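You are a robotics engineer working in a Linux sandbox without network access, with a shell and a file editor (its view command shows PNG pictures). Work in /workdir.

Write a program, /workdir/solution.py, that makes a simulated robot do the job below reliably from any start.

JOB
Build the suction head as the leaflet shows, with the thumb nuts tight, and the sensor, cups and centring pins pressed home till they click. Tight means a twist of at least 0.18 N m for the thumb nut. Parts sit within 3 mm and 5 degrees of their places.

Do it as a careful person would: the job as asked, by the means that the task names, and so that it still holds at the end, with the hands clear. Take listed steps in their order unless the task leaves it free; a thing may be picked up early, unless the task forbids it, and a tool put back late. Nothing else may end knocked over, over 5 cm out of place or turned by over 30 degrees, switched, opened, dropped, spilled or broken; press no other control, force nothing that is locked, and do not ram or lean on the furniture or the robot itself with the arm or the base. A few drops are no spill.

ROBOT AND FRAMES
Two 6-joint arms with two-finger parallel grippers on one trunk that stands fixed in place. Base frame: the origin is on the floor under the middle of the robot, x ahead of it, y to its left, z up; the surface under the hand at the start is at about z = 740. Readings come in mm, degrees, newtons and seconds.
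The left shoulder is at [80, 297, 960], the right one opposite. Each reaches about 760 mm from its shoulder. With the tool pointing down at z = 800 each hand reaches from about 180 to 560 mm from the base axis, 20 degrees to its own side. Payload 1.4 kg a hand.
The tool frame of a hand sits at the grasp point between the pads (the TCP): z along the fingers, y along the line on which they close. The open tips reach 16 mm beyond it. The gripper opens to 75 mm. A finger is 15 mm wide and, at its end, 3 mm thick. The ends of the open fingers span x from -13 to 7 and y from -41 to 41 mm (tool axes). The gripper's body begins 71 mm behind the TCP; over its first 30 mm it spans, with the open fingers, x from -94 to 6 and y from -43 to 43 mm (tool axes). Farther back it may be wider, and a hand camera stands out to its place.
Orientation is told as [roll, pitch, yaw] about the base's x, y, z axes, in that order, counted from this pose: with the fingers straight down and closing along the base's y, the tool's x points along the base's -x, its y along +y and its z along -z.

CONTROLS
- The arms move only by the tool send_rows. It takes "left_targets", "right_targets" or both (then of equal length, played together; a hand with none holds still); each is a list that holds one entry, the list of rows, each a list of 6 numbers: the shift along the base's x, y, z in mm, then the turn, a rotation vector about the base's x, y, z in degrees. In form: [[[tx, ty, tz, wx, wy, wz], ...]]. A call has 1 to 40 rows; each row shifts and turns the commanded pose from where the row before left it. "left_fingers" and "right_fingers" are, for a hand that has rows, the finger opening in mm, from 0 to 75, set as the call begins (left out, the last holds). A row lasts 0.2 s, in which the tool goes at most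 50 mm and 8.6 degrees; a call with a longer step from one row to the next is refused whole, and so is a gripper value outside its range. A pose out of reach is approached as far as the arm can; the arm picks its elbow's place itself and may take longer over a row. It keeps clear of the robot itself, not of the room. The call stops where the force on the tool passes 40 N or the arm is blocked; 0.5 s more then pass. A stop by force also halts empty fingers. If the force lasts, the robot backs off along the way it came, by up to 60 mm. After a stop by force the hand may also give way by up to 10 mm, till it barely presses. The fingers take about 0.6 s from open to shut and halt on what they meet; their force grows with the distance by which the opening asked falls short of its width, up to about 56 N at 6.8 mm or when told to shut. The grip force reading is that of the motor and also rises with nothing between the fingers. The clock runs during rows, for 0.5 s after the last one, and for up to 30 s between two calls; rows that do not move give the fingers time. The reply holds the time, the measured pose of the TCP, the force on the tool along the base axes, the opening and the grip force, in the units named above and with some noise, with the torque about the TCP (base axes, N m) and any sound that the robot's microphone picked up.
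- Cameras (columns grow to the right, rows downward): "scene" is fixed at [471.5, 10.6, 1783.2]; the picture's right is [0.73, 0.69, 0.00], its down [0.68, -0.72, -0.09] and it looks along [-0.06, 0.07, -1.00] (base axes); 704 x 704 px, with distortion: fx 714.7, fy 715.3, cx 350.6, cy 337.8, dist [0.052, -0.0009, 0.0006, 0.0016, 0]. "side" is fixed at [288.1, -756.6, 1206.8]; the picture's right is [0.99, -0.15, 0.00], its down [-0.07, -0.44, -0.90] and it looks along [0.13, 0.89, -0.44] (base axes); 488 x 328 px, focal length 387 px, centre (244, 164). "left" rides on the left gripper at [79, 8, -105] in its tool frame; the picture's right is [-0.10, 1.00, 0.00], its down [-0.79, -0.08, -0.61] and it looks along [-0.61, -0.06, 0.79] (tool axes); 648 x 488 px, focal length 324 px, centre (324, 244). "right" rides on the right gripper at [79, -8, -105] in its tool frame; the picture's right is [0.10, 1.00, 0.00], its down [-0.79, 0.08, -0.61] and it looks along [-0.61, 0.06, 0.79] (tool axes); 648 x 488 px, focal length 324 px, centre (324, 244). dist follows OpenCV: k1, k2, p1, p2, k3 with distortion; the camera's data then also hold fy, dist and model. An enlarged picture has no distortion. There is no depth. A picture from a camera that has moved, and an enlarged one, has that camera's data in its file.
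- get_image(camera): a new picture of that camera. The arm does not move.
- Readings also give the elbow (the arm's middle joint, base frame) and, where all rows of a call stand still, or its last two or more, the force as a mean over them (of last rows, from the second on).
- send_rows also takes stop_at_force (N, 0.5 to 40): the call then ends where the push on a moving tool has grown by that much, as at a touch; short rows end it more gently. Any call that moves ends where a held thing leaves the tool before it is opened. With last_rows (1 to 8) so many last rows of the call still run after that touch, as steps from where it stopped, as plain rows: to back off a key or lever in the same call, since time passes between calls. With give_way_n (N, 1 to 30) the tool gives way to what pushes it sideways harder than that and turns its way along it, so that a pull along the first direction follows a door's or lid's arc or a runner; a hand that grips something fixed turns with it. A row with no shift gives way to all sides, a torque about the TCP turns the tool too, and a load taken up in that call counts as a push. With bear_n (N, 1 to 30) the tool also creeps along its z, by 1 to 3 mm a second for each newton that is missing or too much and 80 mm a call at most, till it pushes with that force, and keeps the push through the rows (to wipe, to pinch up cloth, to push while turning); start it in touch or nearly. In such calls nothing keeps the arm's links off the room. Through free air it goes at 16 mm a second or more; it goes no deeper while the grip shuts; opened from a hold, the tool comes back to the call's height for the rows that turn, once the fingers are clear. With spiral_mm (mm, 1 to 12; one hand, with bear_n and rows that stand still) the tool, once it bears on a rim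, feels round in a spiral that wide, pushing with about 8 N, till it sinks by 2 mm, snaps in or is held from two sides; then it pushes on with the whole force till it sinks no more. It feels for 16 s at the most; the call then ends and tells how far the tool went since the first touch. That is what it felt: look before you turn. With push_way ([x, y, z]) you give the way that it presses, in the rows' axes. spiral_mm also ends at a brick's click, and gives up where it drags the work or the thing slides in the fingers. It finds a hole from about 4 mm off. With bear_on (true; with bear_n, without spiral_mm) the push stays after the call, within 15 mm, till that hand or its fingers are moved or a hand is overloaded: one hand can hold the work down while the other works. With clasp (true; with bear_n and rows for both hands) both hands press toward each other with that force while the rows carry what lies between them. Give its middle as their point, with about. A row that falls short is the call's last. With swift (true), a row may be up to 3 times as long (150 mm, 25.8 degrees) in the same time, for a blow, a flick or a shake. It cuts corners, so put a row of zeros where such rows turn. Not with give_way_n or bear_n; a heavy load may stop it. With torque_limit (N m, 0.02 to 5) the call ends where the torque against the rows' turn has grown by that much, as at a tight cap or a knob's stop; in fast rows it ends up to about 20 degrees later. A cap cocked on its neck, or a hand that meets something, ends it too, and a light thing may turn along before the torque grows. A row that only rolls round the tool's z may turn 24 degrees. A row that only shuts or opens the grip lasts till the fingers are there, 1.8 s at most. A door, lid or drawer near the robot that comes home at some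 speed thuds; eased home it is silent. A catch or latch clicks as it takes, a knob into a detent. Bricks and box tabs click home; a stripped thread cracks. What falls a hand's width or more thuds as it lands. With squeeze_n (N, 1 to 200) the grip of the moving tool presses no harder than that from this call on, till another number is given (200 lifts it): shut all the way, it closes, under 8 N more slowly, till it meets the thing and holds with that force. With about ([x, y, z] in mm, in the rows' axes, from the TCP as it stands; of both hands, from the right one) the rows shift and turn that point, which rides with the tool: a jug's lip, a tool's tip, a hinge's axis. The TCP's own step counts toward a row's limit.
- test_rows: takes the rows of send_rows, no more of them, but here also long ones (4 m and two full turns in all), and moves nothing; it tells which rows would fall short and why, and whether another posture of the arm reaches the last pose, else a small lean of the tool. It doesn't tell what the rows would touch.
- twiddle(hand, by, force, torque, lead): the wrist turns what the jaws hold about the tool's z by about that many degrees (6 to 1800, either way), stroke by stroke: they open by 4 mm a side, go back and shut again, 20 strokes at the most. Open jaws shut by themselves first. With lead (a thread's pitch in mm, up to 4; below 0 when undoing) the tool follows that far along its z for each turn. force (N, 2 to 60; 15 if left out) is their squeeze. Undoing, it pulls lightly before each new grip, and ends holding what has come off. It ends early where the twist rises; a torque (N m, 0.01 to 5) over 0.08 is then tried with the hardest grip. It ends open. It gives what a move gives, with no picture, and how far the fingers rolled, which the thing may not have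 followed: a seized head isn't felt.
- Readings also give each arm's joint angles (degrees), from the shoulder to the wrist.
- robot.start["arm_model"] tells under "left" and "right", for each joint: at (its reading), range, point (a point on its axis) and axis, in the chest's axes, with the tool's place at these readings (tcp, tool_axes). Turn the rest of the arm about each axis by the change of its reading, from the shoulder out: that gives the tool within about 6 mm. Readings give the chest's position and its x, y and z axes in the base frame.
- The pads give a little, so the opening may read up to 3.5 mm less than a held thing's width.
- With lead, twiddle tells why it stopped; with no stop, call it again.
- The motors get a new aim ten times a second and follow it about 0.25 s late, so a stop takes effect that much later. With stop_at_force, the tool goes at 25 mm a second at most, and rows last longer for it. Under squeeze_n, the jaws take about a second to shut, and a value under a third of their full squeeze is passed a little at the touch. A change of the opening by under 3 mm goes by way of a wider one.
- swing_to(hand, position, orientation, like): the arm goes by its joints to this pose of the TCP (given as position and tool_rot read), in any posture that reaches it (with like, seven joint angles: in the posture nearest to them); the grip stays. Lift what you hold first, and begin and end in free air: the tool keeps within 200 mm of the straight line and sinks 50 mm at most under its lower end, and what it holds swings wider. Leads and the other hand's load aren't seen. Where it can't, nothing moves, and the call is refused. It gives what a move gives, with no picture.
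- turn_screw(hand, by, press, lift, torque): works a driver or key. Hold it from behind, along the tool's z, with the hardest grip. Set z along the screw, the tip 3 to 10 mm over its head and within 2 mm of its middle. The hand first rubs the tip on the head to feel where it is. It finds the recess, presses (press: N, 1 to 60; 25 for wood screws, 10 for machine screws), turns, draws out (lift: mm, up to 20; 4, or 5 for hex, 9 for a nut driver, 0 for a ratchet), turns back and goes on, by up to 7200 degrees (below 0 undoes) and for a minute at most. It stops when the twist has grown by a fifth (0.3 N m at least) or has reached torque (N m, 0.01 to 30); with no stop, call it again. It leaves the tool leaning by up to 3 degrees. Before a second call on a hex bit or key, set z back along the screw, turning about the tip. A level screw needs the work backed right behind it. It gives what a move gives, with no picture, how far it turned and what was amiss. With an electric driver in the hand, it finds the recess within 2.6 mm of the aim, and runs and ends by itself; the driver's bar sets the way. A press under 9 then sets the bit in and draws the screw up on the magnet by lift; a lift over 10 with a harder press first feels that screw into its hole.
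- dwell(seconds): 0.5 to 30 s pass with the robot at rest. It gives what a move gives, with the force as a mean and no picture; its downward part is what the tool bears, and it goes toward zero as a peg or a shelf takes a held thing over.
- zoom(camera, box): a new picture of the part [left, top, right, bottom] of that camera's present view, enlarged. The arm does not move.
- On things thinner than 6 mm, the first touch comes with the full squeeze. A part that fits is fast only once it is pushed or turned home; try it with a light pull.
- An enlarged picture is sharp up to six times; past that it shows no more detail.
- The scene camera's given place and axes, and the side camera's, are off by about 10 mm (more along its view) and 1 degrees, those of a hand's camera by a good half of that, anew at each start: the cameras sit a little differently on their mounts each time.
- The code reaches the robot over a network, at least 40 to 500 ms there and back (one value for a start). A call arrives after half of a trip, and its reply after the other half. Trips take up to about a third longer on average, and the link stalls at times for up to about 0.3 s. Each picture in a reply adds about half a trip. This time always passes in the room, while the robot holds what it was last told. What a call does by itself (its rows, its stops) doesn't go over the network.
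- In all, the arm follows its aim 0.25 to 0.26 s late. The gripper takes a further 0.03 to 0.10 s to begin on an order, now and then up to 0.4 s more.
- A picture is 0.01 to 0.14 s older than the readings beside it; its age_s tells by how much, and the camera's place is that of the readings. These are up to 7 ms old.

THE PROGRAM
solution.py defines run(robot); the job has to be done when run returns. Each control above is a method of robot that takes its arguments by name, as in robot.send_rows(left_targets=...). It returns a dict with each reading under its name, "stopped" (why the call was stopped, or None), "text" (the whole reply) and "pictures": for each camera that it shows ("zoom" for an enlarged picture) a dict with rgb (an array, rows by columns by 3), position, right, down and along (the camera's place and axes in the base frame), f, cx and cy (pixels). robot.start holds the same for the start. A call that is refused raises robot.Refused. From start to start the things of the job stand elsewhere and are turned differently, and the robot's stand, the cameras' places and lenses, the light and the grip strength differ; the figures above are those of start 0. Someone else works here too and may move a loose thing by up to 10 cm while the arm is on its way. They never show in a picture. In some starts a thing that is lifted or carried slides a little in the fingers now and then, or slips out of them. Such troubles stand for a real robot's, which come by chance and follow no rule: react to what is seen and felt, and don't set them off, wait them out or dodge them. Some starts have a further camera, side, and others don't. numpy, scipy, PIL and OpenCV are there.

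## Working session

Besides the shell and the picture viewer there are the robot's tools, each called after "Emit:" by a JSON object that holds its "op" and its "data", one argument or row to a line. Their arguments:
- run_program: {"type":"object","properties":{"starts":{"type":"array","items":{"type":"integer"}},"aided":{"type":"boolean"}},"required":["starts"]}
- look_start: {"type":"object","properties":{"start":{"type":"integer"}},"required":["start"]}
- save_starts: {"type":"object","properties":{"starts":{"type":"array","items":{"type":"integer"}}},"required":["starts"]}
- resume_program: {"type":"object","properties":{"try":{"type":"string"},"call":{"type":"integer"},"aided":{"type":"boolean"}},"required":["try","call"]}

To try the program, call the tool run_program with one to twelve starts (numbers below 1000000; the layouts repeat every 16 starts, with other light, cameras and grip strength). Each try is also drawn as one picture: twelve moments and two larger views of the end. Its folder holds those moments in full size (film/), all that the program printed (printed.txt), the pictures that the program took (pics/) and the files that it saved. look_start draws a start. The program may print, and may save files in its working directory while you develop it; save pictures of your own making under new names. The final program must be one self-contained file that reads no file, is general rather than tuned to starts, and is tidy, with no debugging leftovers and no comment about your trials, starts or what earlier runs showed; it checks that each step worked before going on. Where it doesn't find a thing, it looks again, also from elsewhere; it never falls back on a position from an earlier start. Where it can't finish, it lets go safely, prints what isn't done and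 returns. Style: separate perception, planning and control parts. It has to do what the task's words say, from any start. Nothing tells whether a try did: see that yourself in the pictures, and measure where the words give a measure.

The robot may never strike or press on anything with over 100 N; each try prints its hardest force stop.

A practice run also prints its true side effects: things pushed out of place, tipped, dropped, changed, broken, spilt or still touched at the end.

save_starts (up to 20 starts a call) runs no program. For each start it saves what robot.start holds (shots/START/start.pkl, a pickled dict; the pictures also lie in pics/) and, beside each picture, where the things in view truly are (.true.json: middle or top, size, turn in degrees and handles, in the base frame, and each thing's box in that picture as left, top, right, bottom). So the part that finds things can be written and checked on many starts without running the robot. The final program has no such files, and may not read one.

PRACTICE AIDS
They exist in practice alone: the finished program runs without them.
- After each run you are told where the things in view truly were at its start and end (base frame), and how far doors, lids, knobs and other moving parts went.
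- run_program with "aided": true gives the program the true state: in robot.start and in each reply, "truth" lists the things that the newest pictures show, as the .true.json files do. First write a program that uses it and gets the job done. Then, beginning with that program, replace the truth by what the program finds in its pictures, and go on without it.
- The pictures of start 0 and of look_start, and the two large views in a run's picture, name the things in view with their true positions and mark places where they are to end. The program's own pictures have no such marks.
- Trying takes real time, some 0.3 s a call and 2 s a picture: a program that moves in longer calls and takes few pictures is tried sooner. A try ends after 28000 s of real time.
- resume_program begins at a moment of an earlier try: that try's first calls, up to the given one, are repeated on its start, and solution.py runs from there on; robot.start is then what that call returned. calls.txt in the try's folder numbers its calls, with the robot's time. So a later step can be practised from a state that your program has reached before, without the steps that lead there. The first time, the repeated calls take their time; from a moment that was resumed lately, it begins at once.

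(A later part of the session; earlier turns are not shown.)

```bash
cd /workdir; cat runs/014_start16/log.txt | cut -c1-220; echo; grep -v '^   go' runs/014_start18/log.txt | cut -c1-200
```

```text
   go 13 [ 10. -69.  83. -34.  59. -10.] [-25. -72.  60. -38.  35. -40.] [-1.9 -1.9 -0.7]
   go 18 [-75. -27.  34. -38.  52. -84.] [-25. -72.  60. -38.  35. -40.] [-5.2 -1.4 -0.4]
SURVEY 23 [385.1  67.2 740. ]
ROUTE vacuum block [ 534.6 -164.   746.7] [-28.   0.  14.] right 1.1 9.3
   go 21 [ 21. -43. 112. -70. -65.  18.] [ 25.  72. -60. -29. -35.  40.] [-4.   0.9 -2.1]
  mount 0.9 [-2.9  7.  -4.8 -0.2 -0.3 -0.3]
  frame 0.76 658 tool [-23.8  19.1   3.3  -1.6  -4.    2.3] place [ 0. -0.  0.]
  pic 15 cal
   go 10 [ 11.   7.   4.   0.  -4. -28.] [  9.  83. -72.  38.  22.  35.] [-0.9  0.2 -0.7]
  frame 0.8 767 tool [-0.6  0.  -1.4  0.2 -0.3  0.1] place [ 0. -0. -0.]
  pic 17 cal
   go 15 [ 15.  26. -21.  -2.  14.  11.] [-12.  81. -74.  38. -22. -27.] [ 0.   1.1 -1. ]
  frame 0.75 647 tool [-0.7 -0.2  0.6  0.3 -0.2  0.1] place [ 0. -0.  0.]
  pic 19 cal
Traceback (most recent call last):
  File "solution.py", line 2360, in guarded
    try: f()
         ~^^
  File "solution.py", line 2373, in job
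    while any(x.part is None for x in seats): J.advance([x for x in seats if x.part is None])
                                              ~~~~~~~~~^^^^^^^^^^^^^^^^^^^^^^^^^^^^^^^^^^^^^^
  File "solution.py", line 2321, in advance
    self.take(leg)
    ~~~~~~~~~^^^^^
  File "solution.py", line 2228, in take
    arm.travel(self.planner.above(arm.hand, arm.joints(leg.tool), self.LOOK_HEIGHT), leg.opening)
                                            ~~~~~~~~~~^^^^^^^^^^
  File "solution.py", line 1880, in joints
    raise Trouble("a pose is out of reach")
<run_path>.Trouble: a pose is out of reach

EXC Trouble('a pose is out of reach')
cpu 17 calls 19

SURVEY 23 [478.1  29.2 740. ]
ROUTE sensor [ 551.6 -287.   751.5] [38.  0. 14.] right 0.1 9.0
  mount 0.85 [ 6.   6.9  7.3 -0.1 -0.  -0.4]
  frame 0.67 733 tool [ 2.1  6.3 -1.5 -3.1  0.9  1.3] place [-0. -0. -0.]
  pic 14 cal
  frame 0.69 726 tool [-0.1 -0.1 -0.4 -0.   0.2  0.1] place [-0. -0. -0.]
  pic 16 cal
  frame 0.73 695 tool [-0.2  1.9  0.4  0.   0.1  0.2] place [-0. -0. -0.]
  pic 18 cal
  find sensor 0.77 205 [(0.58, 1), (0.59, 0), (0.48, 8), (0.35, 169), (0.27, 55), (0.26, 55), (0.25, 124)] was 0 off [ 1.3 -3.1  2.5]
  learnt [-0.8  1.6 -1.7  0.1  0.1 -0. ] rest 793.3 793.0
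  pic 21 find
  take right 0.1 [-0.8 -2.   0.6 -0.2 -2.1  7.1] slant 0 open 26.0
  grip 11.0 [-0.7 -0.4  0.2 -0.1  0.2 -0. ] [-0.2  0.7 -0.4  0.2 -0.1  0.1]
 LEG seat 0.0 45.4
  frame 0.76 1440 tool [ 1.  -1.7  0.5 -0.1 -0.1  0.1] place [0. 0. 0.]
  sight sensor 0.71 226 [-0.  -0.2  2.5 -0.3  2.2  0.2] along 2.6 sd [0.5 0.1 0.8 1.2 0.8 1.9]
  pic 28 seat
  misses [[0.8, -2.17, 33.36]] tilt 2.1
  frame 0.74 1436 tool [ 0.1 -0.3 -1.  -0.1  0.1  0.1] place [0. 0. 0.]
  sight sensor 0.72 211 [ 0.1  0.   0.   0.1  0.1 -0.1] along -0.0 sd [0.4 0.1 0.6 1.2 0.6 1.9]
  pic 31 seat
  misses [[-1.82, -1.17, 20.74]] tilt 0.7
   trim [ 1.2 -2.2] [-58.  -6.   0.] [75. 38.  0.] [ -6.   9.   2. -21.  -3.  -5.]
   trim [ 1.2 -1.3] [-39. -15.   0.] [100.  36.  -0.] [ -3.   1.   3.   6. -16.   6.]
   trim [ 0.9 -1.9] [-48.  -0.   0.] [39. -0. -0.] [  2.  -8.  12. -94.  12.   1.]
   trim [-0.3  1.4] [33. -6.  0.] [18. 41.  0.] [-1.  2.  6. 72. -1. -0.]
   trim [ 1.  -1.7] [-45.  -5.   0.] [61. 30. -0.] [ -1.   0.  -4. -17. -15.   7.]
  dipped 0 1.1 [[-0.98, -0.58, -1.47]]
  pushed [[-1.11, 0.3, -7.53]]
  #40 send_rows t=68.1 heard: snap
  slid [[0.5, -1.1, -0.8]] snap
  frame 0.69 1732 tool [-0.3  0.5  0.3  0.  -0.2  0. ] place [ 0.4 -0.7 -0.2]
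  sight sensor 0.75 209 [-0.1 -0.1  0.6  1.2  1.  -0. ] along -0.5 sd [0.3 0.3 0.4 0.7 0.6 0.5]
  pic 45 done
  inspect True [[-0.1, -0.1, 0.56]] tilt 1.6
SEATED sensor 0.6 snap 71.6
ROUTE vacuum block [ 598.5 -281.9  751.9] [-28.   0.  14.] right 1.3 71.6
  find vacuum block 0.76 453 [(0.88, 1), (0.87, 1), (0.88, 1), (0.88, 1), (0.87, 1), (0.9, 1), (0.81, 1)] was 0 off [-0.3 -5.7  0.5]
  learnt [ 0.2  0.5 -0.6  0.   0.   0. ] rest 772.5 772.4
  pic 48 find
  take right 1.5 [-0.2 -5.  -0.1 -1.1  0.1 -0.4] slant -12 open 52.0
   trim [ 0.5 -1.4] [ 22. -37.   0.] [ 8. 47. -0.] [ 10. -13.   2.  64. -23.   6.]
  grip 35.6 [-1.7  1.   1.9  0.2  0.5 -0. ] [ 0.9  0.5  0.3  0.4 -0.2 -0. ]
 LEG seat 0.4 87.0
  frame 0.64 1470 tool [ 1.4 -3.3 -1.5 -0.2 -0.  -0.2] place [-0.1  0.3  0. ]
  sight vacuum block 0.68 261 [ 1.1 -0.2 -3.7  1.3  0.4 -1.7] along -4.0 sd [0.5 0.1 0.6 0.3 0.2 0.2]
  pic 56 seat
  misses [[4.96, -7.45, 26.4], [4.97, -7.44, 26.89]] tilt 2.3
  frame 0.63 1530 tool [ 0.5 -0.2 -0.2 -0.  -0.1  0.1] place [-0.1  0.4  0. ]
  sight vacuum block 0.72 202 [ 0.1  0.  -0.1 -0.1 -0.2 -0. ] along -0.3 sd [0.4 0.1 0.5 0.3 0.2 0.2]
  pic 59 seat
  misses [[-2.01, -2.06, 12.51], [-1.99, -2.06, 12.77]] tilt 0.6
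   trim [ 3.2 -2.8  3.3 -2.9] [-109.  -47.   36.] [100.  83.  48.] [  7.  18. -14. -15.  -5.  27.]
   trim [ 1.8 -2.4  1.9 -2.6] [-78. -19.   0.] [100.  78.   0.] [ -5.  -2.   4. -41.  -7. -13.]
   trim [ 1.2 -1.   1.2 -1. ] [-40. -19.   0.] [100.  57.  -0.] [-10.   6. -12.  -0. -36.   1.]
   trim [ 0.7 -0.9  0.7 -0.8] [-30.  -6.  16.] [100.  74.  74.] [  0.  14. -21.  19.   4. -13.]
   trim [ 0.7 -0.8  0.7 -0.7] [-29.  -0.  25.] [41. -0. 31.] [ -3.   9.   0. -86.   6.  56.]
  dipped 0 2.22 [[1.98, 1.52, -0.22], [1.78, 1.51, -0.49]]
  pushed [[1.34, 3.16, 0.49], [1.4, 3.16, 0.1]]
  frame 0.61 1552 tool [-0.2 -0.7  0.  -0.1  0.1 -0.1] place [-0.1  0.6  0.1]
  sight vacuum block 0.68 234 [ 0.1  0.  -0.1  0.4  0.   0.2] along -0.5 sd [0.3 0.1 0.4 0.3 0.2 0.2]
  pic 69 seat
  misses [[1.45, 2.03, 12.54], [1.17, 2.03, 12.23]] tilt 0.5
  touch [[1.42, 2.33, 0.38], [1.14, 2.33, 0.1]]
   trim [-0.8  1.  -1.   0.7] [ 42.   0. -70.] [74.  0. 65.] [ -7.  19. -29.  32.  -2. -48.]
   trim [-0.3  1.4 -0.4  1.3] [ 38. -11. -22.] [56. 70. 15.] [ -1.  -8.  23.  52. -11. -64.]
   trim [ 0.6 -0.9  0.6 -0.8] [-34.   0.  43.] [100.  -0.  69.] [ -3.  13. -18.   9.  10.   5.]
   trim [ 0.9 -0.4  0.9 -0.3] [-25. -14.  37.] [83. 88. 52.] [  4.   2.   1. -27.   4.  39.]
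  dipped 1 0.15 [[-0.06, -0.72, -2.81], [-0.15, -0.72, -2.75]]
  pushed [[-1.29, 0.68, -8.3], [-1.07, 0.69, -8.25]]
  slid [[0.2, -1.2, 0.0], [0.3, -1.2, 0.1]] 
  frame 0.67 1573 tool [-0.7  0.4 -1.  -0.2  0.   0. ] place [ 0.9 -0.2 -0.1]
  sight vacuum block 0.79 259 [ 0.1 -0.4 -0.7  0.4  0.3  0. ] along 0.3 sd [0.4 0.1 0.3 0.3 0.3 0.2]
  pic 83 done
  inspect True [[0.09, -0.44, 0.03], [0.09, -0.43, -0.19]] tilt 0.5
SEATED vacuum block 0.0  130.6
ROUTE spacer sleeve [590.9 331.1 740.2] [100. -55.  14.] left 0.2 130.6
  mount 0.94 [ 4.7  2.9 -4.2 -0.1  0.2  0.3]
  frame 0.77 819 tool [-14.5  -1.2   0.8  -1.    0.2   2.8] place [ 1.  -0.2 -0.1]
  pic 86 cal
  frame 0.79 832 tool [-0.4 -0.3 -1.3 -0.1 -0.   0.1] place [ 1.1 -0.2 -0.1]
  pic 88 cal
  frame 0.83 792 tool [-0.6 -1.2 -0.1  0.1  0.  -0.2] place [ 1.1 -0.2 -0.1]
  pic 90 cal
  find spacer sleeve 0.89 284 [(1.02, 0), (1.01, 0), (0.16, 38), (1.01, 0), (0.32, 14), (-0.03, 47), (0.17, 143)] was 0 off [ 1.6 -0.3  0. ]
  learnt [-0.8  0.2 -0.2  0.   0.1  0. ] rest 762.2 762.2
  pic 93 find
  take left 0.3 [ 0.5  0.5 -0.3 -0.  -1.3 -6.5] slant 0 open 32.0
  grip 16.3 [-1.   0.5  0.   0.2  0.1  0.3] [ 0.3 -0.6 -0.1 -0.2 -0.2 -0.3]
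 LEG seat 0.1 163.3
  frame 0.76 447 tool [ 0.9  1.8 -1.5  0.5 -0.2  0.1] place [ 1.  -0.1 -0.2]
  sight spacer sleeve 0.83 162 [-0.1  0.1  2.3  0.1  0.2 -0.1] along 2.3 sd [0.4 0.1 0.7 1.6 1.2 1.6]
  pic 100 seat
  misses [[2.3, 1.63, 85.64]] tilt 0.7
  frame 0.73 471 tool [-0.1  0.5 -0.2  0.1  0.   0. ] place [ 1.  -0.1 -0.3]
  sight spacer sleeve 0.76 164 [-0.  0. -0.  0. -0. -0.] along -0.0 sd [0.3 0.1 0.5 1.6 0.8 1.6]
  pic 103 seat
  misses [[-0.38, 0.43, 79.65]] tilt 0.3
   trim [-0.9 -1.2] [-42.  -0.   0.] [37.  0.  0.] [-17.  -6.   4. -42.  -3.  -5.]
   trim [-1.2  0.8] [ -7. -43.   0.] [73. 48. -0.] [ -5.   1.   5.  28. -30.   0.]
   trim [-1.4 -0.7] [-41. -23.   0.] [92. 27.  0.] [ -7.  -3.   3.  -8. -39.  -2.]
   trim [-0.7 -1.1] [-38.   0.   0.] [69. -0. -0.] [  2.   2.  -5. -47.  12.   3.]
   trim [0.2 0.5] [16. -0.  0.] [47. -0. -0.] [ 2. -1.  4. 42.  0.  1.]
  dipped 0 1.1 [[-1.25, -0.39, -0.14]]
  pushed [[-0.52, -0.16, -6.86]]
  slid [[0.9, 0.7, 47.7]] 
  slid [[-0.6, -1.3, 25.6]] 
  slid [[1.4, 0.2, 4.0]] 
  slid [[-0.4, -1.9, -0.1]] 
  frame 0.73 1144 tool [-0.5  0.3 -0.2  0.2  0.3 -0. ] place [ 1.3 -0.2 -0.1]
  sight spacer sleeve 0.85 212 [-0.1 -0.2  0.1 -0.5  1.3 -0. ] along -0.5 sd [0.4 0.2 0.2 0.4 0.8 0.5]
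  pic 119 done
  inspect True [[-0.09, -0.22, 0.57]] tilt 1.4
SEATED spacer sleeve 0.6  193.1
ROUTE spacer sleeve [381.7 354.3 740. ] [-100.  -55.   14.] left 0.2 193.1
  find spacer sleeve 0.88 281 [(0.89, 0), (0.89, 0), (0.92, 0), (0.69, 5), (0.64, 7), (0.9, 0), (0.07, 52)] was 0 off [-0.6  0.9 -1.3]
  learnt [ 0.4 -0.2  0.4  0.  -0.1 -0. ] rest 761.3 762.2
  pic 122 find
  take left 0.2 [-0.   0.5 -0.9  0.7  0.3  3.1] slant 0 open 32.0
  grip 16.3 [ 0.6  0.2 -0.2 -0.2  0.1 -0.1] [ 0.4  0.5 -0.4  0.  -0.2  0.1]
 LEG seat 0.2 204.4
  frame 0.76 1588 tool [ 0.8  0.2  0.  -0.2 -0.2  0.3] place [ 1.1 -0.6 -0.2]
  sight spacer sleeve 0.77 212 [-1.1  0.1  0.4 -0.1  0.9  0. ] along 1.1 sd [0.5 0.1 0.7 0.2 0.2 2.2]
  pic 128 seat
  misses [[1.03, -1.63, 89.66]] tilt 0.8
  frame 0.75 1530 tool [-0.5  0.1 -0.4 -0.   0.1 -0.1] place [ 1.2 -0.5 -0.2]
  sight spacer sleeve 0.79 220 [ 0. -0. -0.  0. -0.  0.] along -0.0 sd [0.3 0.1 0.5 0.2 0.2 2.3]
  pic 131 seat
  misses [[-0.12, -1.39, 78.78]] tilt 0.2
   trim [ 1.1 -0.8] [-8. 35.  0.] [15. 78.  0.] [-10.   4.   7. -51.  -9. -10.]
   trim [1.4 1.4] [37. 22.  0.] [66. 32. -0.] [-1.  0.  9.  2. 50.  9.]
   trim [-0.5  1.6] [ 27. -27.   0.] [ 0. 39.  0.] [  6.   5.   0.  84. -31.  -4.]
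   trim [-0.4 -2.8] [-57.  15.   0.] [45. 36. -0.] [  5.  -3.   7. -33.  20.   5.]
   trim [-0.3 -1.4] [-30.   0.   0.] [23.  0. -0.] [  1.   1.  -9. -43.  -9.   1.]
  dipped 0 1.15 [[0.25, -0.76, -1.47]]
  pushed [[0.0, 0.34, -7.94]]
  slid [[-0.2, -1.1, 46.3]] 
  slid [[0.8, 0.6, 24.3]] 
  slid [[-0.3, -1.6, 1.7]] 
  slid [[0.8, -0.3, -1.0]] 
  frame 0.8 1092 tool [-0.1 -0.2  0.1 -0.1  0.  -0. ] place [ 1.3 -0.2 -0.2]
  sight spacer sleeve 0.91 237 [ 0.2  0.   0.8  0.3 -0.1  0. ] along -0.8 sd [0.1 0.3 0.6 0.3 0.2 0.5]
  pic 147 done
  inspect True [[0.2, 0.02, 0.81]] tilt 0.3
SEATED spacer sleeve 0.8  234.6
ROUTE cup rail [297.  -34.8 739.7] [  0. -55.  59.] left 0.3 234.6
  find cup rail 0.86 219 [(0.78, 0), (0.78, 0), (0.78, 0), (0.77, 0), (0.78, 0), (0.29, 6), (0.57, 1)] was 2 off [ 1.4 -0.7  1.5]
  learnt [-0.2  0.3 -0.5  0.   0.  -0. ] rest 757.0 756.4
  pic 149 find
  take left 0.3 [ 1.6 -0.4  1.  -0.1  1.4 -0.2] slant 0 open 27.0
  grip 12.3 [-0.  -0.4 -0.1 -0.4  0.  -0. ] [ 0.   0.2 -0.5  0.1 -0.  -0.2]
 LEG seat 0.0 244.0
  frame 0.76 360 tool [-0.6 -0.3  0.3  0.1 -0.  -0.1] place [ 1.9 -0.1 -0. ]
  sight cup rail 0.83 245 [-0.2 -0.   0.1 -0.1 -0.1 -0.2] along 0.3 sd [0.4 0.1 0.7 0.4 0.4 0.2]
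  pic 154 seat
  misses [[-4.97, 2.0, 36.25], [-5.01, 1.99, 38.49]] tilt 1.2
  frame 0.76 351 tool [-0.3 -0.1 -0.  -0.   0.  -0. ] place [ 2. -0. -0.]
  sight cup rail 0.84 244 [ 0.  -0.  -0.   0.1  0.1 -0.1] along -0.1 sd [0.3 0.1 0.5 0.3 0.3 0.2]
  pic 156 seat
  misses [[-2.81, 1.47, 31.66], [-2.84, 1.46, 32.93]] tilt 0.8
   trim [-0.7 -3.5 -0.9 -3.8] [-78.  27. -11.] [28. 19. 47.] [  9.   2.  12. -78.  46.  -4.]
   trim [-0.1 -0.3 -0.2 -0.6] [-10.   0.  -0.] [25.  0. -0.] [  7.  15.  22. -12.  -9.   4.]
   trim [ 0.5 -1.1  0.3 -1.2] [-17.  23. -12.] [ 8. 28. 53.] [  7.   4.  32. -35.  22.  -3.]
   trim [ 0.5 -0.7  0.2 -0.8] [-11.  16.  -9.] [28. 56. 63.] [ -4.  19.  -4.   2. -13.   4.]
   trim [ 0.6 -0.5  0.3 -0.9] [ -8.  16. -16.] [10. 63. 63.] [ -1.  -7.  28. -20.  -2. -10.]
  dipped 0 0.9 [[-2.37, 0.26, -5.42], [-1.87, 0.26, -3.56]]
  pushed [[-1.48, 1.0, -9.0], [-1.34, 1.0, -7.75]]
  slid [[-0.8, 0.5, 0.2], [-1.0, 0.5, 0.9]] 
  frame 0.78 507 tool [-0.1  0.1 -0.3  0.  -0.   0. ] place [ 2.2 -0.2  0. ]
  sight cup rail 0.85 222 [-0.1 -0.9 -1.3  0.2 -0.1 -0.3] along -0.1 sd [0.3 0.2 0.5 0.5 0.4 0.2]
  pic 169 done
  inspect True [[-0.09, -1.37, -0.34], [-0.09, -0.33, -0.65]] tilt 0.3
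SEATED cup rail -0.3  270.0
cpu 43 calls 169
```

```bash
cd /workdir && ls && wc -l src/*.py dev/*.py && cat b.sh && cat src/a_head.py src/b_geom.py
```

```text
b.sh
dev
mont.py
pics
runs
shots
solution.py
src
start0
v
    15 src/a_head.py
   298 src/b_geom.py
   138 src/c_shapes.py
   224 src/d_fit.py
   177 src/f_arm.py
   170 src/g_world.py
   148 src/h_eyes.py
   214 src/i_survey.py
   270 src/k_plan.py
   163 src/l_route.py
   182 src/m_control.py
   140 src/n_skills.py
   169 src/p_job.py
    67 dev/base.py
    45 dev/bundle.py
    32 dev/common.py
    44 dev/e1.py
    13 dev/e10.py
    24 dev/e2.py
    16 dev/e3.py
    11 dev/e4.py
    66 dev/e5.py
    16 dev/e6.py
    14 dev/e7.py
    26 dev/e8.py
    33 dev/e9.py
    11 dev/f1.py
    35 dev/harness.py
    15 dev/lag.py
    23 dev/lag2.py
    26 dev/m_arm.py
    13 dev/m_body.py
    20 dev/m_col.py
    38 dev/m_finger.py
    22 dev/m_frame.py
    18 dev/m_frame2.py
    39 dev/m_parts.py
    47 dev/m_parts2.py
    16 dev/m_tint.py
    19 dev/m_tray.py
    24 dev/m_tray2.py
    26 dev/off.py
    15 dev/sv.py
     7 dev/t2.py
    23 dev/t_arm.py
    19 dev/t_gamma.py
    25 dev/t_k.py
     9 dev/t_lay.py
    28 dev/t_pl.py
    17 dev/t_pl2.py
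    15 dev/t_pl3.py
    28 dev/t_pl4.py
    21 dev/t_rel.py
    26 dev/t_sv.py
    29 dev/t_tri.py
  3369 total
#!/bin/bash
# b.sh [dev files...] : builds solution.py
cd /workdir; for f in src/*.py; do cat $f; echo; done | cat -s > /tmp/s.py
python3 - "$@" <<'P'
import sys,re
s=''.join(open(f).read().rstrip('\n')+'\n\n\n' for f in sorted(__import__('glob').glob('/workdir/src/*.py'))).rstrip('\n')+'\n'
for f in sys.argv[1:]: s+=open('/workdir/dev/'+f+'.py').read()
compile(s,'solution.py','exec'); open('/workdir/solution.py','w').write(s)
P
"""Builds the suction head of the leaflet with two arms.

The parts of this file, in order: geometry, the shapes of the things, perception, the model of
the arms, planning, control, and the job itself. Lengths are in mm and angles in degrees.
Poses are 4 x 4 matrices.
"""
import itertools
import math

import cv2
import numpy as np
from scipy.optimize import linear_sum_assignment
from scipy.spatial import ConvexHull
from scipy.spatial.transform import Rotation

# ======================================================================================
# Geometry
# ======================================================================================

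X, Y, Z = np.eye(3)


def unit(v):
    v = np.asarray(v, float)
    return v / max(np.linalg.norm(v), 1e-12)


def turn(vector):
    """Rotation matrix of a rotation vector in degrees."""
    return cv2.Rodrigues(np.radians(np.asarray(vector, float)))[0]


def turn_vector(R):
    return Rotation.from_matrix(R[:3, :3]).as_rotvec(degrees=True)


def turn_between(a, b):
    """The least rotation that takes direction a to direction b."""
    axis = np.cross(a, b)
    if np.linalg.norm(axis) < 1e-9:
        axis = np.cross(a, X if abs(unit(a)[0]) < 0.9 else Y)
    return turn(unit(axis) * angle(a, b))


def angle(a, b):
    return math.degrees(math.acos(np.clip(unit(a) @ unit(b), -1, 1)))


def heading(v):
    return math.degrees(math.atan2(v[1], v[0]))


def wrap(degrees, period=360.0):
    return (degrees + period / 2) % period - period / 2


def pose(p=(0, 0, 0), R=None):
    T = np.eye(4)
    T[:3, 3] = p
    if R is not None:
        T[:3, :3] = R[:3, :3]
    return T


def inverse(T):
    return pose(-T[:3, :3].T @ T[:3, 3], T[:3, :3].T)


def apply(T, points):
    return np.asarray(points, float) @ T[:3, :3].T + T[:3, 3]


def shifted(T, by):
    return pose(T[:3, 3] + by, T)


def nudged(T, step, about=None):
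    """T after a shift step[:3] and a turn step[3:] about a point (its own origin if none)."""
    about = T[:3, 3] if about is None else about
    R = turn(step[3:])
    return pose(R @ (T[:3, 3] - about) + about + step[:3], R @ T[:3, :3])


def step_between(A, B, about=None):
    """The step for which nudged(A, step, about) is B."""
    about = A[:3, 3] if about is None else about
    D = B @ inverse(A)
    return np.r_[apply(D, about) - about, turn_vector(D)]


def cross_matrix(v):
    return np.array([[0, -v[2], v[1]], [v[2], 0, -v[0]], [-v[1], v[0], 0]])


def lever(offset):
    """Maps a step about one point to the same step about a point that much farther on."""
    J = np.eye(6)
    J[:3, 3:] = -cross_matrix(offset) * math.pi / 180
    return J


def turned(covariance, R):
    """The covariance of a step, told in other axes."""
    both = np.kron(np.eye(2), R[:3, :3])
    return both @ covariance @ both.T


def spread_of(shift, tilt, axes=np.eye(3)):
    """Covariance of a step whose parts along the given axes have these standard deviations."""
    return turned(np.diag(np.r_[np.ones(3) * shift, np.ones(3) * tilt] ** 2), axes)


class Lathe:
    """A body of revolution about z.

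    The profile lists (radius, z) from the bottom up, with a third number where that corner is
    chamfered by so much. A chamfer of zero marks a soft bend, which shows only as an outline.
    rings are further circles that can be seen on it.
    """

    def __init__(self, profile, at=(0, 0, 0), rings=(), drawn=True):
        self.at, self.drawn = np.array(at, float), drawn
        self.rings = [(ring, "always", None) for ring in rings]
        bends = np.array([(0, profile[0][1]), *[p[:2] for p in profile], (0, profile[-1][1])], float)
        outline = []
        for before, bend, after, (_, _, *chamfer) in zip(bends, bends[1:], bends[2:], profile):
            ways = np.array([unit(bend - before), unit(after - bend)])
            if not chamfer or not chamfer[0]:
                outline.append(bend)
                self.rings.append((bend, "outline" if chamfer else "always", ways))
                continue
            low, high = bend - chamfer[0] * ways[0], bend + chamfer[0] * ways[1]
            outline += [low, high]
            self.rings += [(low, "outline", np.array([ways[0], unit(high - low)])),
                           (high, "outline", np.array([unit(high - low), ways[1]])),
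                           ((low + high) / 2, "crease", ways)]
        self.profile = np.array(outline)
        low, high = self.profile[:-1], self.profile[1:]
        walls = high[:, 1] > low[:, 1]
        self.r0, self.z0, self.z1 = low[walls, 0], low[walls, 1], high[walls, 1]
        self.slope = (high[walls, 0] - self.r0) / (self.z1 - self.z0)
        ring = np.array([[math.cos(a), math.sin(a), 0] for a in np.arange(12) * math.pi / 6])
        self.corners = np.vstack([ring * r + z * Z for r, z in bends[1:-1]]) + self.at

    def edges(self, eye, spacing):
        """Points on the rims and on the outline as seen from eye, with their tangents."""
        points, tangents = [], []
        e = eye - self.at
        for (r, z), shows, ways in self.rings:
            a = np.arange(max(10, int(2 * math.pi * r / spacing)))
            cos, sin = np.cos(2 * math.pi / len(a) * a), np.sin(2 * math.pi / len(a) * a)
            if shows != "always":
                below, above = ways[:, 1:] * (e[0] * cos + e[1] * sin - r) - ways[:, :1] * (e[2] - z)
                keep = below * above < 0 if shows == "outline" \
                    else np.minimum(below, above) > 0.25 * np.linalg.norm(e)
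                cos, sin = cos[keep], sin[keep]
            points.append(np.array([r * cos, r * sin, z + 0 * cos]).T)
            tangents.append(np.array([-sin, cos, 0 * cos]).T)
        for r, z0, z1, slope in zip(self.r0, self.z0, self.z1, self.slope):
            cosine = (r + slope * (e[2] - z0)) / max(math.hypot(e[0], e[1]), 1e-6)
            count = int((z1 - z0) / spacing + 0.5)
            if abs(cosine) > 0.97 or not count:
                continue
            rise = (np.arange(count) + 0.5) / count * (z1 - z0)
            for side in (-1, 1):
                a = math.atan2(e[1], e[0]) + side * math.acos(cosine)
                out = np.array([math.cos(a), math.sin(a), 0])
                points.append(np.outer(r + slope * rise, out) + np.outer(z0 + rise, Z))
                tangents.append(np.tile(unit(slope * out + Z), (count, 1)))
        return np.vstack(points) + self.at, np.vstack(tangents)

    def hides(self, eye, points, grow):
        """Which sight lines from eye to the points pass through the body, grown by so much."""
        e = eye - self.at
        d = points - eye
        dz = np.where(np.abs(d[:, 2]) < 1e-6, 1e-6, d[:, 2])[:, None]
        ta, tb = (self.z0 - grow - e[2]) / dz, (self.z1 + grow - e[2]) / dz
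        t0, t1 = np.maximum(np.minimum(ta, tb), 0), np.minimum(np.maximum(ta, tb), 1)
        r, dr = self.r0 + grow + self.slope * (e[2] - self.z0), self.slope * dz
        a = (d[:, :2] ** 2).sum(1)[:, None] - dr ** 2
        b = (d[:, :2] @ e[:2])[:, None] - r * dr
        c = e[:2] @ e[:2] - r ** 2
        middle = np.clip(-b / np.where(a > 1e-9, a, 1e-9), t0, t1)
        least = np.minimum.reduce([(a * t + 2 * b) * t + c for t in (t0, t1, middle)])
        return ((t0 < t1) & (least < 0)).any(1)

    def skin(self, spacing):
        """Points all over the surface."""
        outline = np.vstack([(0, self.profile[0, 1]), self.profile, (0, self.profile[-1, 1])])
        points = []
        for a, b in zip(outline, outline[1:]):
            for r, z in np.linspace(a, b, int(np.linalg.norm(b - a) / spacing) + 2)[:-1]:
                around = np.linspace(0, 2 * math.pi, int(2 * math.pi * r / spacing) + 2)[:-1]
                points.append(np.c_[r * np.cos(around), r * np.sin(around), z + 0 * around])
        return np.vstack(points) + self.at

    def distance(self, points):
        """Distance of points from the body, roughly; below zero inside it."""
        p = points - self.at
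        z = np.clip(p[:, 2:], self.z0, self.z1)
        out = np.hypot(p[:, :1], p[:, 1:2]) - self.r0 - self.slope * (z - self.z0)
        return np.where(out > 0, np.hypot(out, p[:, 2:] - z),
                        np.where(z == p[:, 2:], out, np.abs(p[:, 2:] - z))).min(1)


class Solid:
    """The convex hull of some corners."""

    def __init__(self, corners, lines=None, drawn=True):
        hull = ConvexHull(corners)
        self.corners = hull.points[hull.vertices]
        self.planes = np.unique(hull.equations.round(5), axis=0)
        self.faces = hull.points[hull.simplices]
        self.drawn = drawn
        if lines is None:
            lines = [hull.points[np.delete(face, k)]
                     for i, face in enumerate(hull.simplices) for k, j in enumerate(hull.neighbors[i])
                     if i < j and hull.equations[i, :3] @ hull.equations[j, :3] < 0.9]
        self.lines = np.array(lines, float)

    def edges(self, eye, spacing):
        points, tangents = [], []
        for a, b in self.lines:
            count = max(1, int(np.linalg.norm(b - a) / spacing / 1.5))
            points.append(a + np.outer((np.arange(count) + 0.5) / count, b - a))
            tangents.append(np.tile(unit(b - a), (count, 1)))
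        return np.vstack(points), np.vstack(tangents)

    def hides(self, eye, points, grow):
        height = self.planes[:, :3] @ eye + self.planes[:, 3] - grow
        rate = (points - eye) @ self.planes[:, :3].T
        t = -height / np.where(np.abs(rate) < 1e-9, 1e-9, rate)
        enter = np.where(rate < 0, t, 0).max(1)
        leave = np.where(rate >= 0, t, 1).min(1)
        return np.maximum(enter, 0) < np.minimum(leave, 1)

    def skin(self, spacing):
        points = []
        for face in self.faces:
            sides = np.linalg.norm(np.roll(face, 1, 0) - np.roll(face, 2, 0), axis=1)
            apex, b, c = np.roll(face, -sides.argmin(), 0)
            for share in np.linspace(0, 1, int(sides.max() / spacing) + 2):
                count = int(share * sides.min() / spacing) + 2
                points.append(apex + share * (np.linspace(b, c, count) - apex))
        return np.vstack(points)

    def distance(self, points):
        return (points @ self.planes[:, :3].T + self.planes[:, 3]).max(1)


def box(xs, ys, zs, **more):
    return Solid(list(itertools.product(xs, ys, zs)), **more)


class Placed:
    """A shape at some pose, as a piece of a larger one."""

    drawn = True

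    def __init__(self, shape, T):
        self.shape, self.T, self.back = shape, T, inverse(T)
        self.corners = apply(T, shape.corners)

    def edges(self, eye, spacing):
        points, tangents = self.shape.edges(apply(self.back, eye), spacing)
        return apply(self.T, points), tangents @ self.back[:3, :3]

    def hides(self, eye, points, grow):
        return self.shape.hides(apply(self.back, eye), apply(self.back, points), grow)

    def distance(self, points):
        return self.shape.distance(apply(self.back, points))


class Shape:
    """A rigid body made of pieces."""

    drawn = True

    def __init__(self, *pieces):
        self.pieces = pieces
        self.corners = np.vstack([piece.corners for piece in pieces])
        self.middle = (self.corners.min(0) + self.corners.max(0)) / 2
        self.radius = np.linalg.norm(self.corners - self.middle, axis=1).max()
        self._skins = {}

    def skin(self, spacing):
        """Points on the surface, about so far apart; the corners are among them."""
        if spacing not in self._skins:
            points = np.vstack([piece.skin(spacing) for piece in self.pieces])
            points = points[self.distance(points) > -0.5]
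            points = points[np.argsort(-np.linalg.norm(points - self.middle, axis=1))]
            _, first = np.unique((points / (0.8 * spacing)).round(), axis=0, return_index=True)
            self._skins[spacing] = points[first]
        return self._skins[spacing]

    def edges(self, eye, spacing):
        found = [piece.edges(eye, spacing) for piece in self.pieces if piece.drawn]
        return np.vstack([f[0] for f in found]), np.vstack([f[1] for f in found])

    def hides(self, eye, points, grow=-0.15):
        hidden = np.zeros(len(points), bool)
        d = points - eye
        t = np.clip(d @ (self.middle - eye) / (d * d).sum(1), 0, 1)
        near = np.linalg.norm(eye + d * t[:, None] - self.middle, axis=1) < self.radius + 3
        if near.any():
            hidden[near] = np.any([piece.hides(eye, points[near], grow) for piece in self.pieces], 0)
        return hidden

    def distance(self, points):
        return np.min([piece.distance(points) for piece in self.pieces], 0)
```

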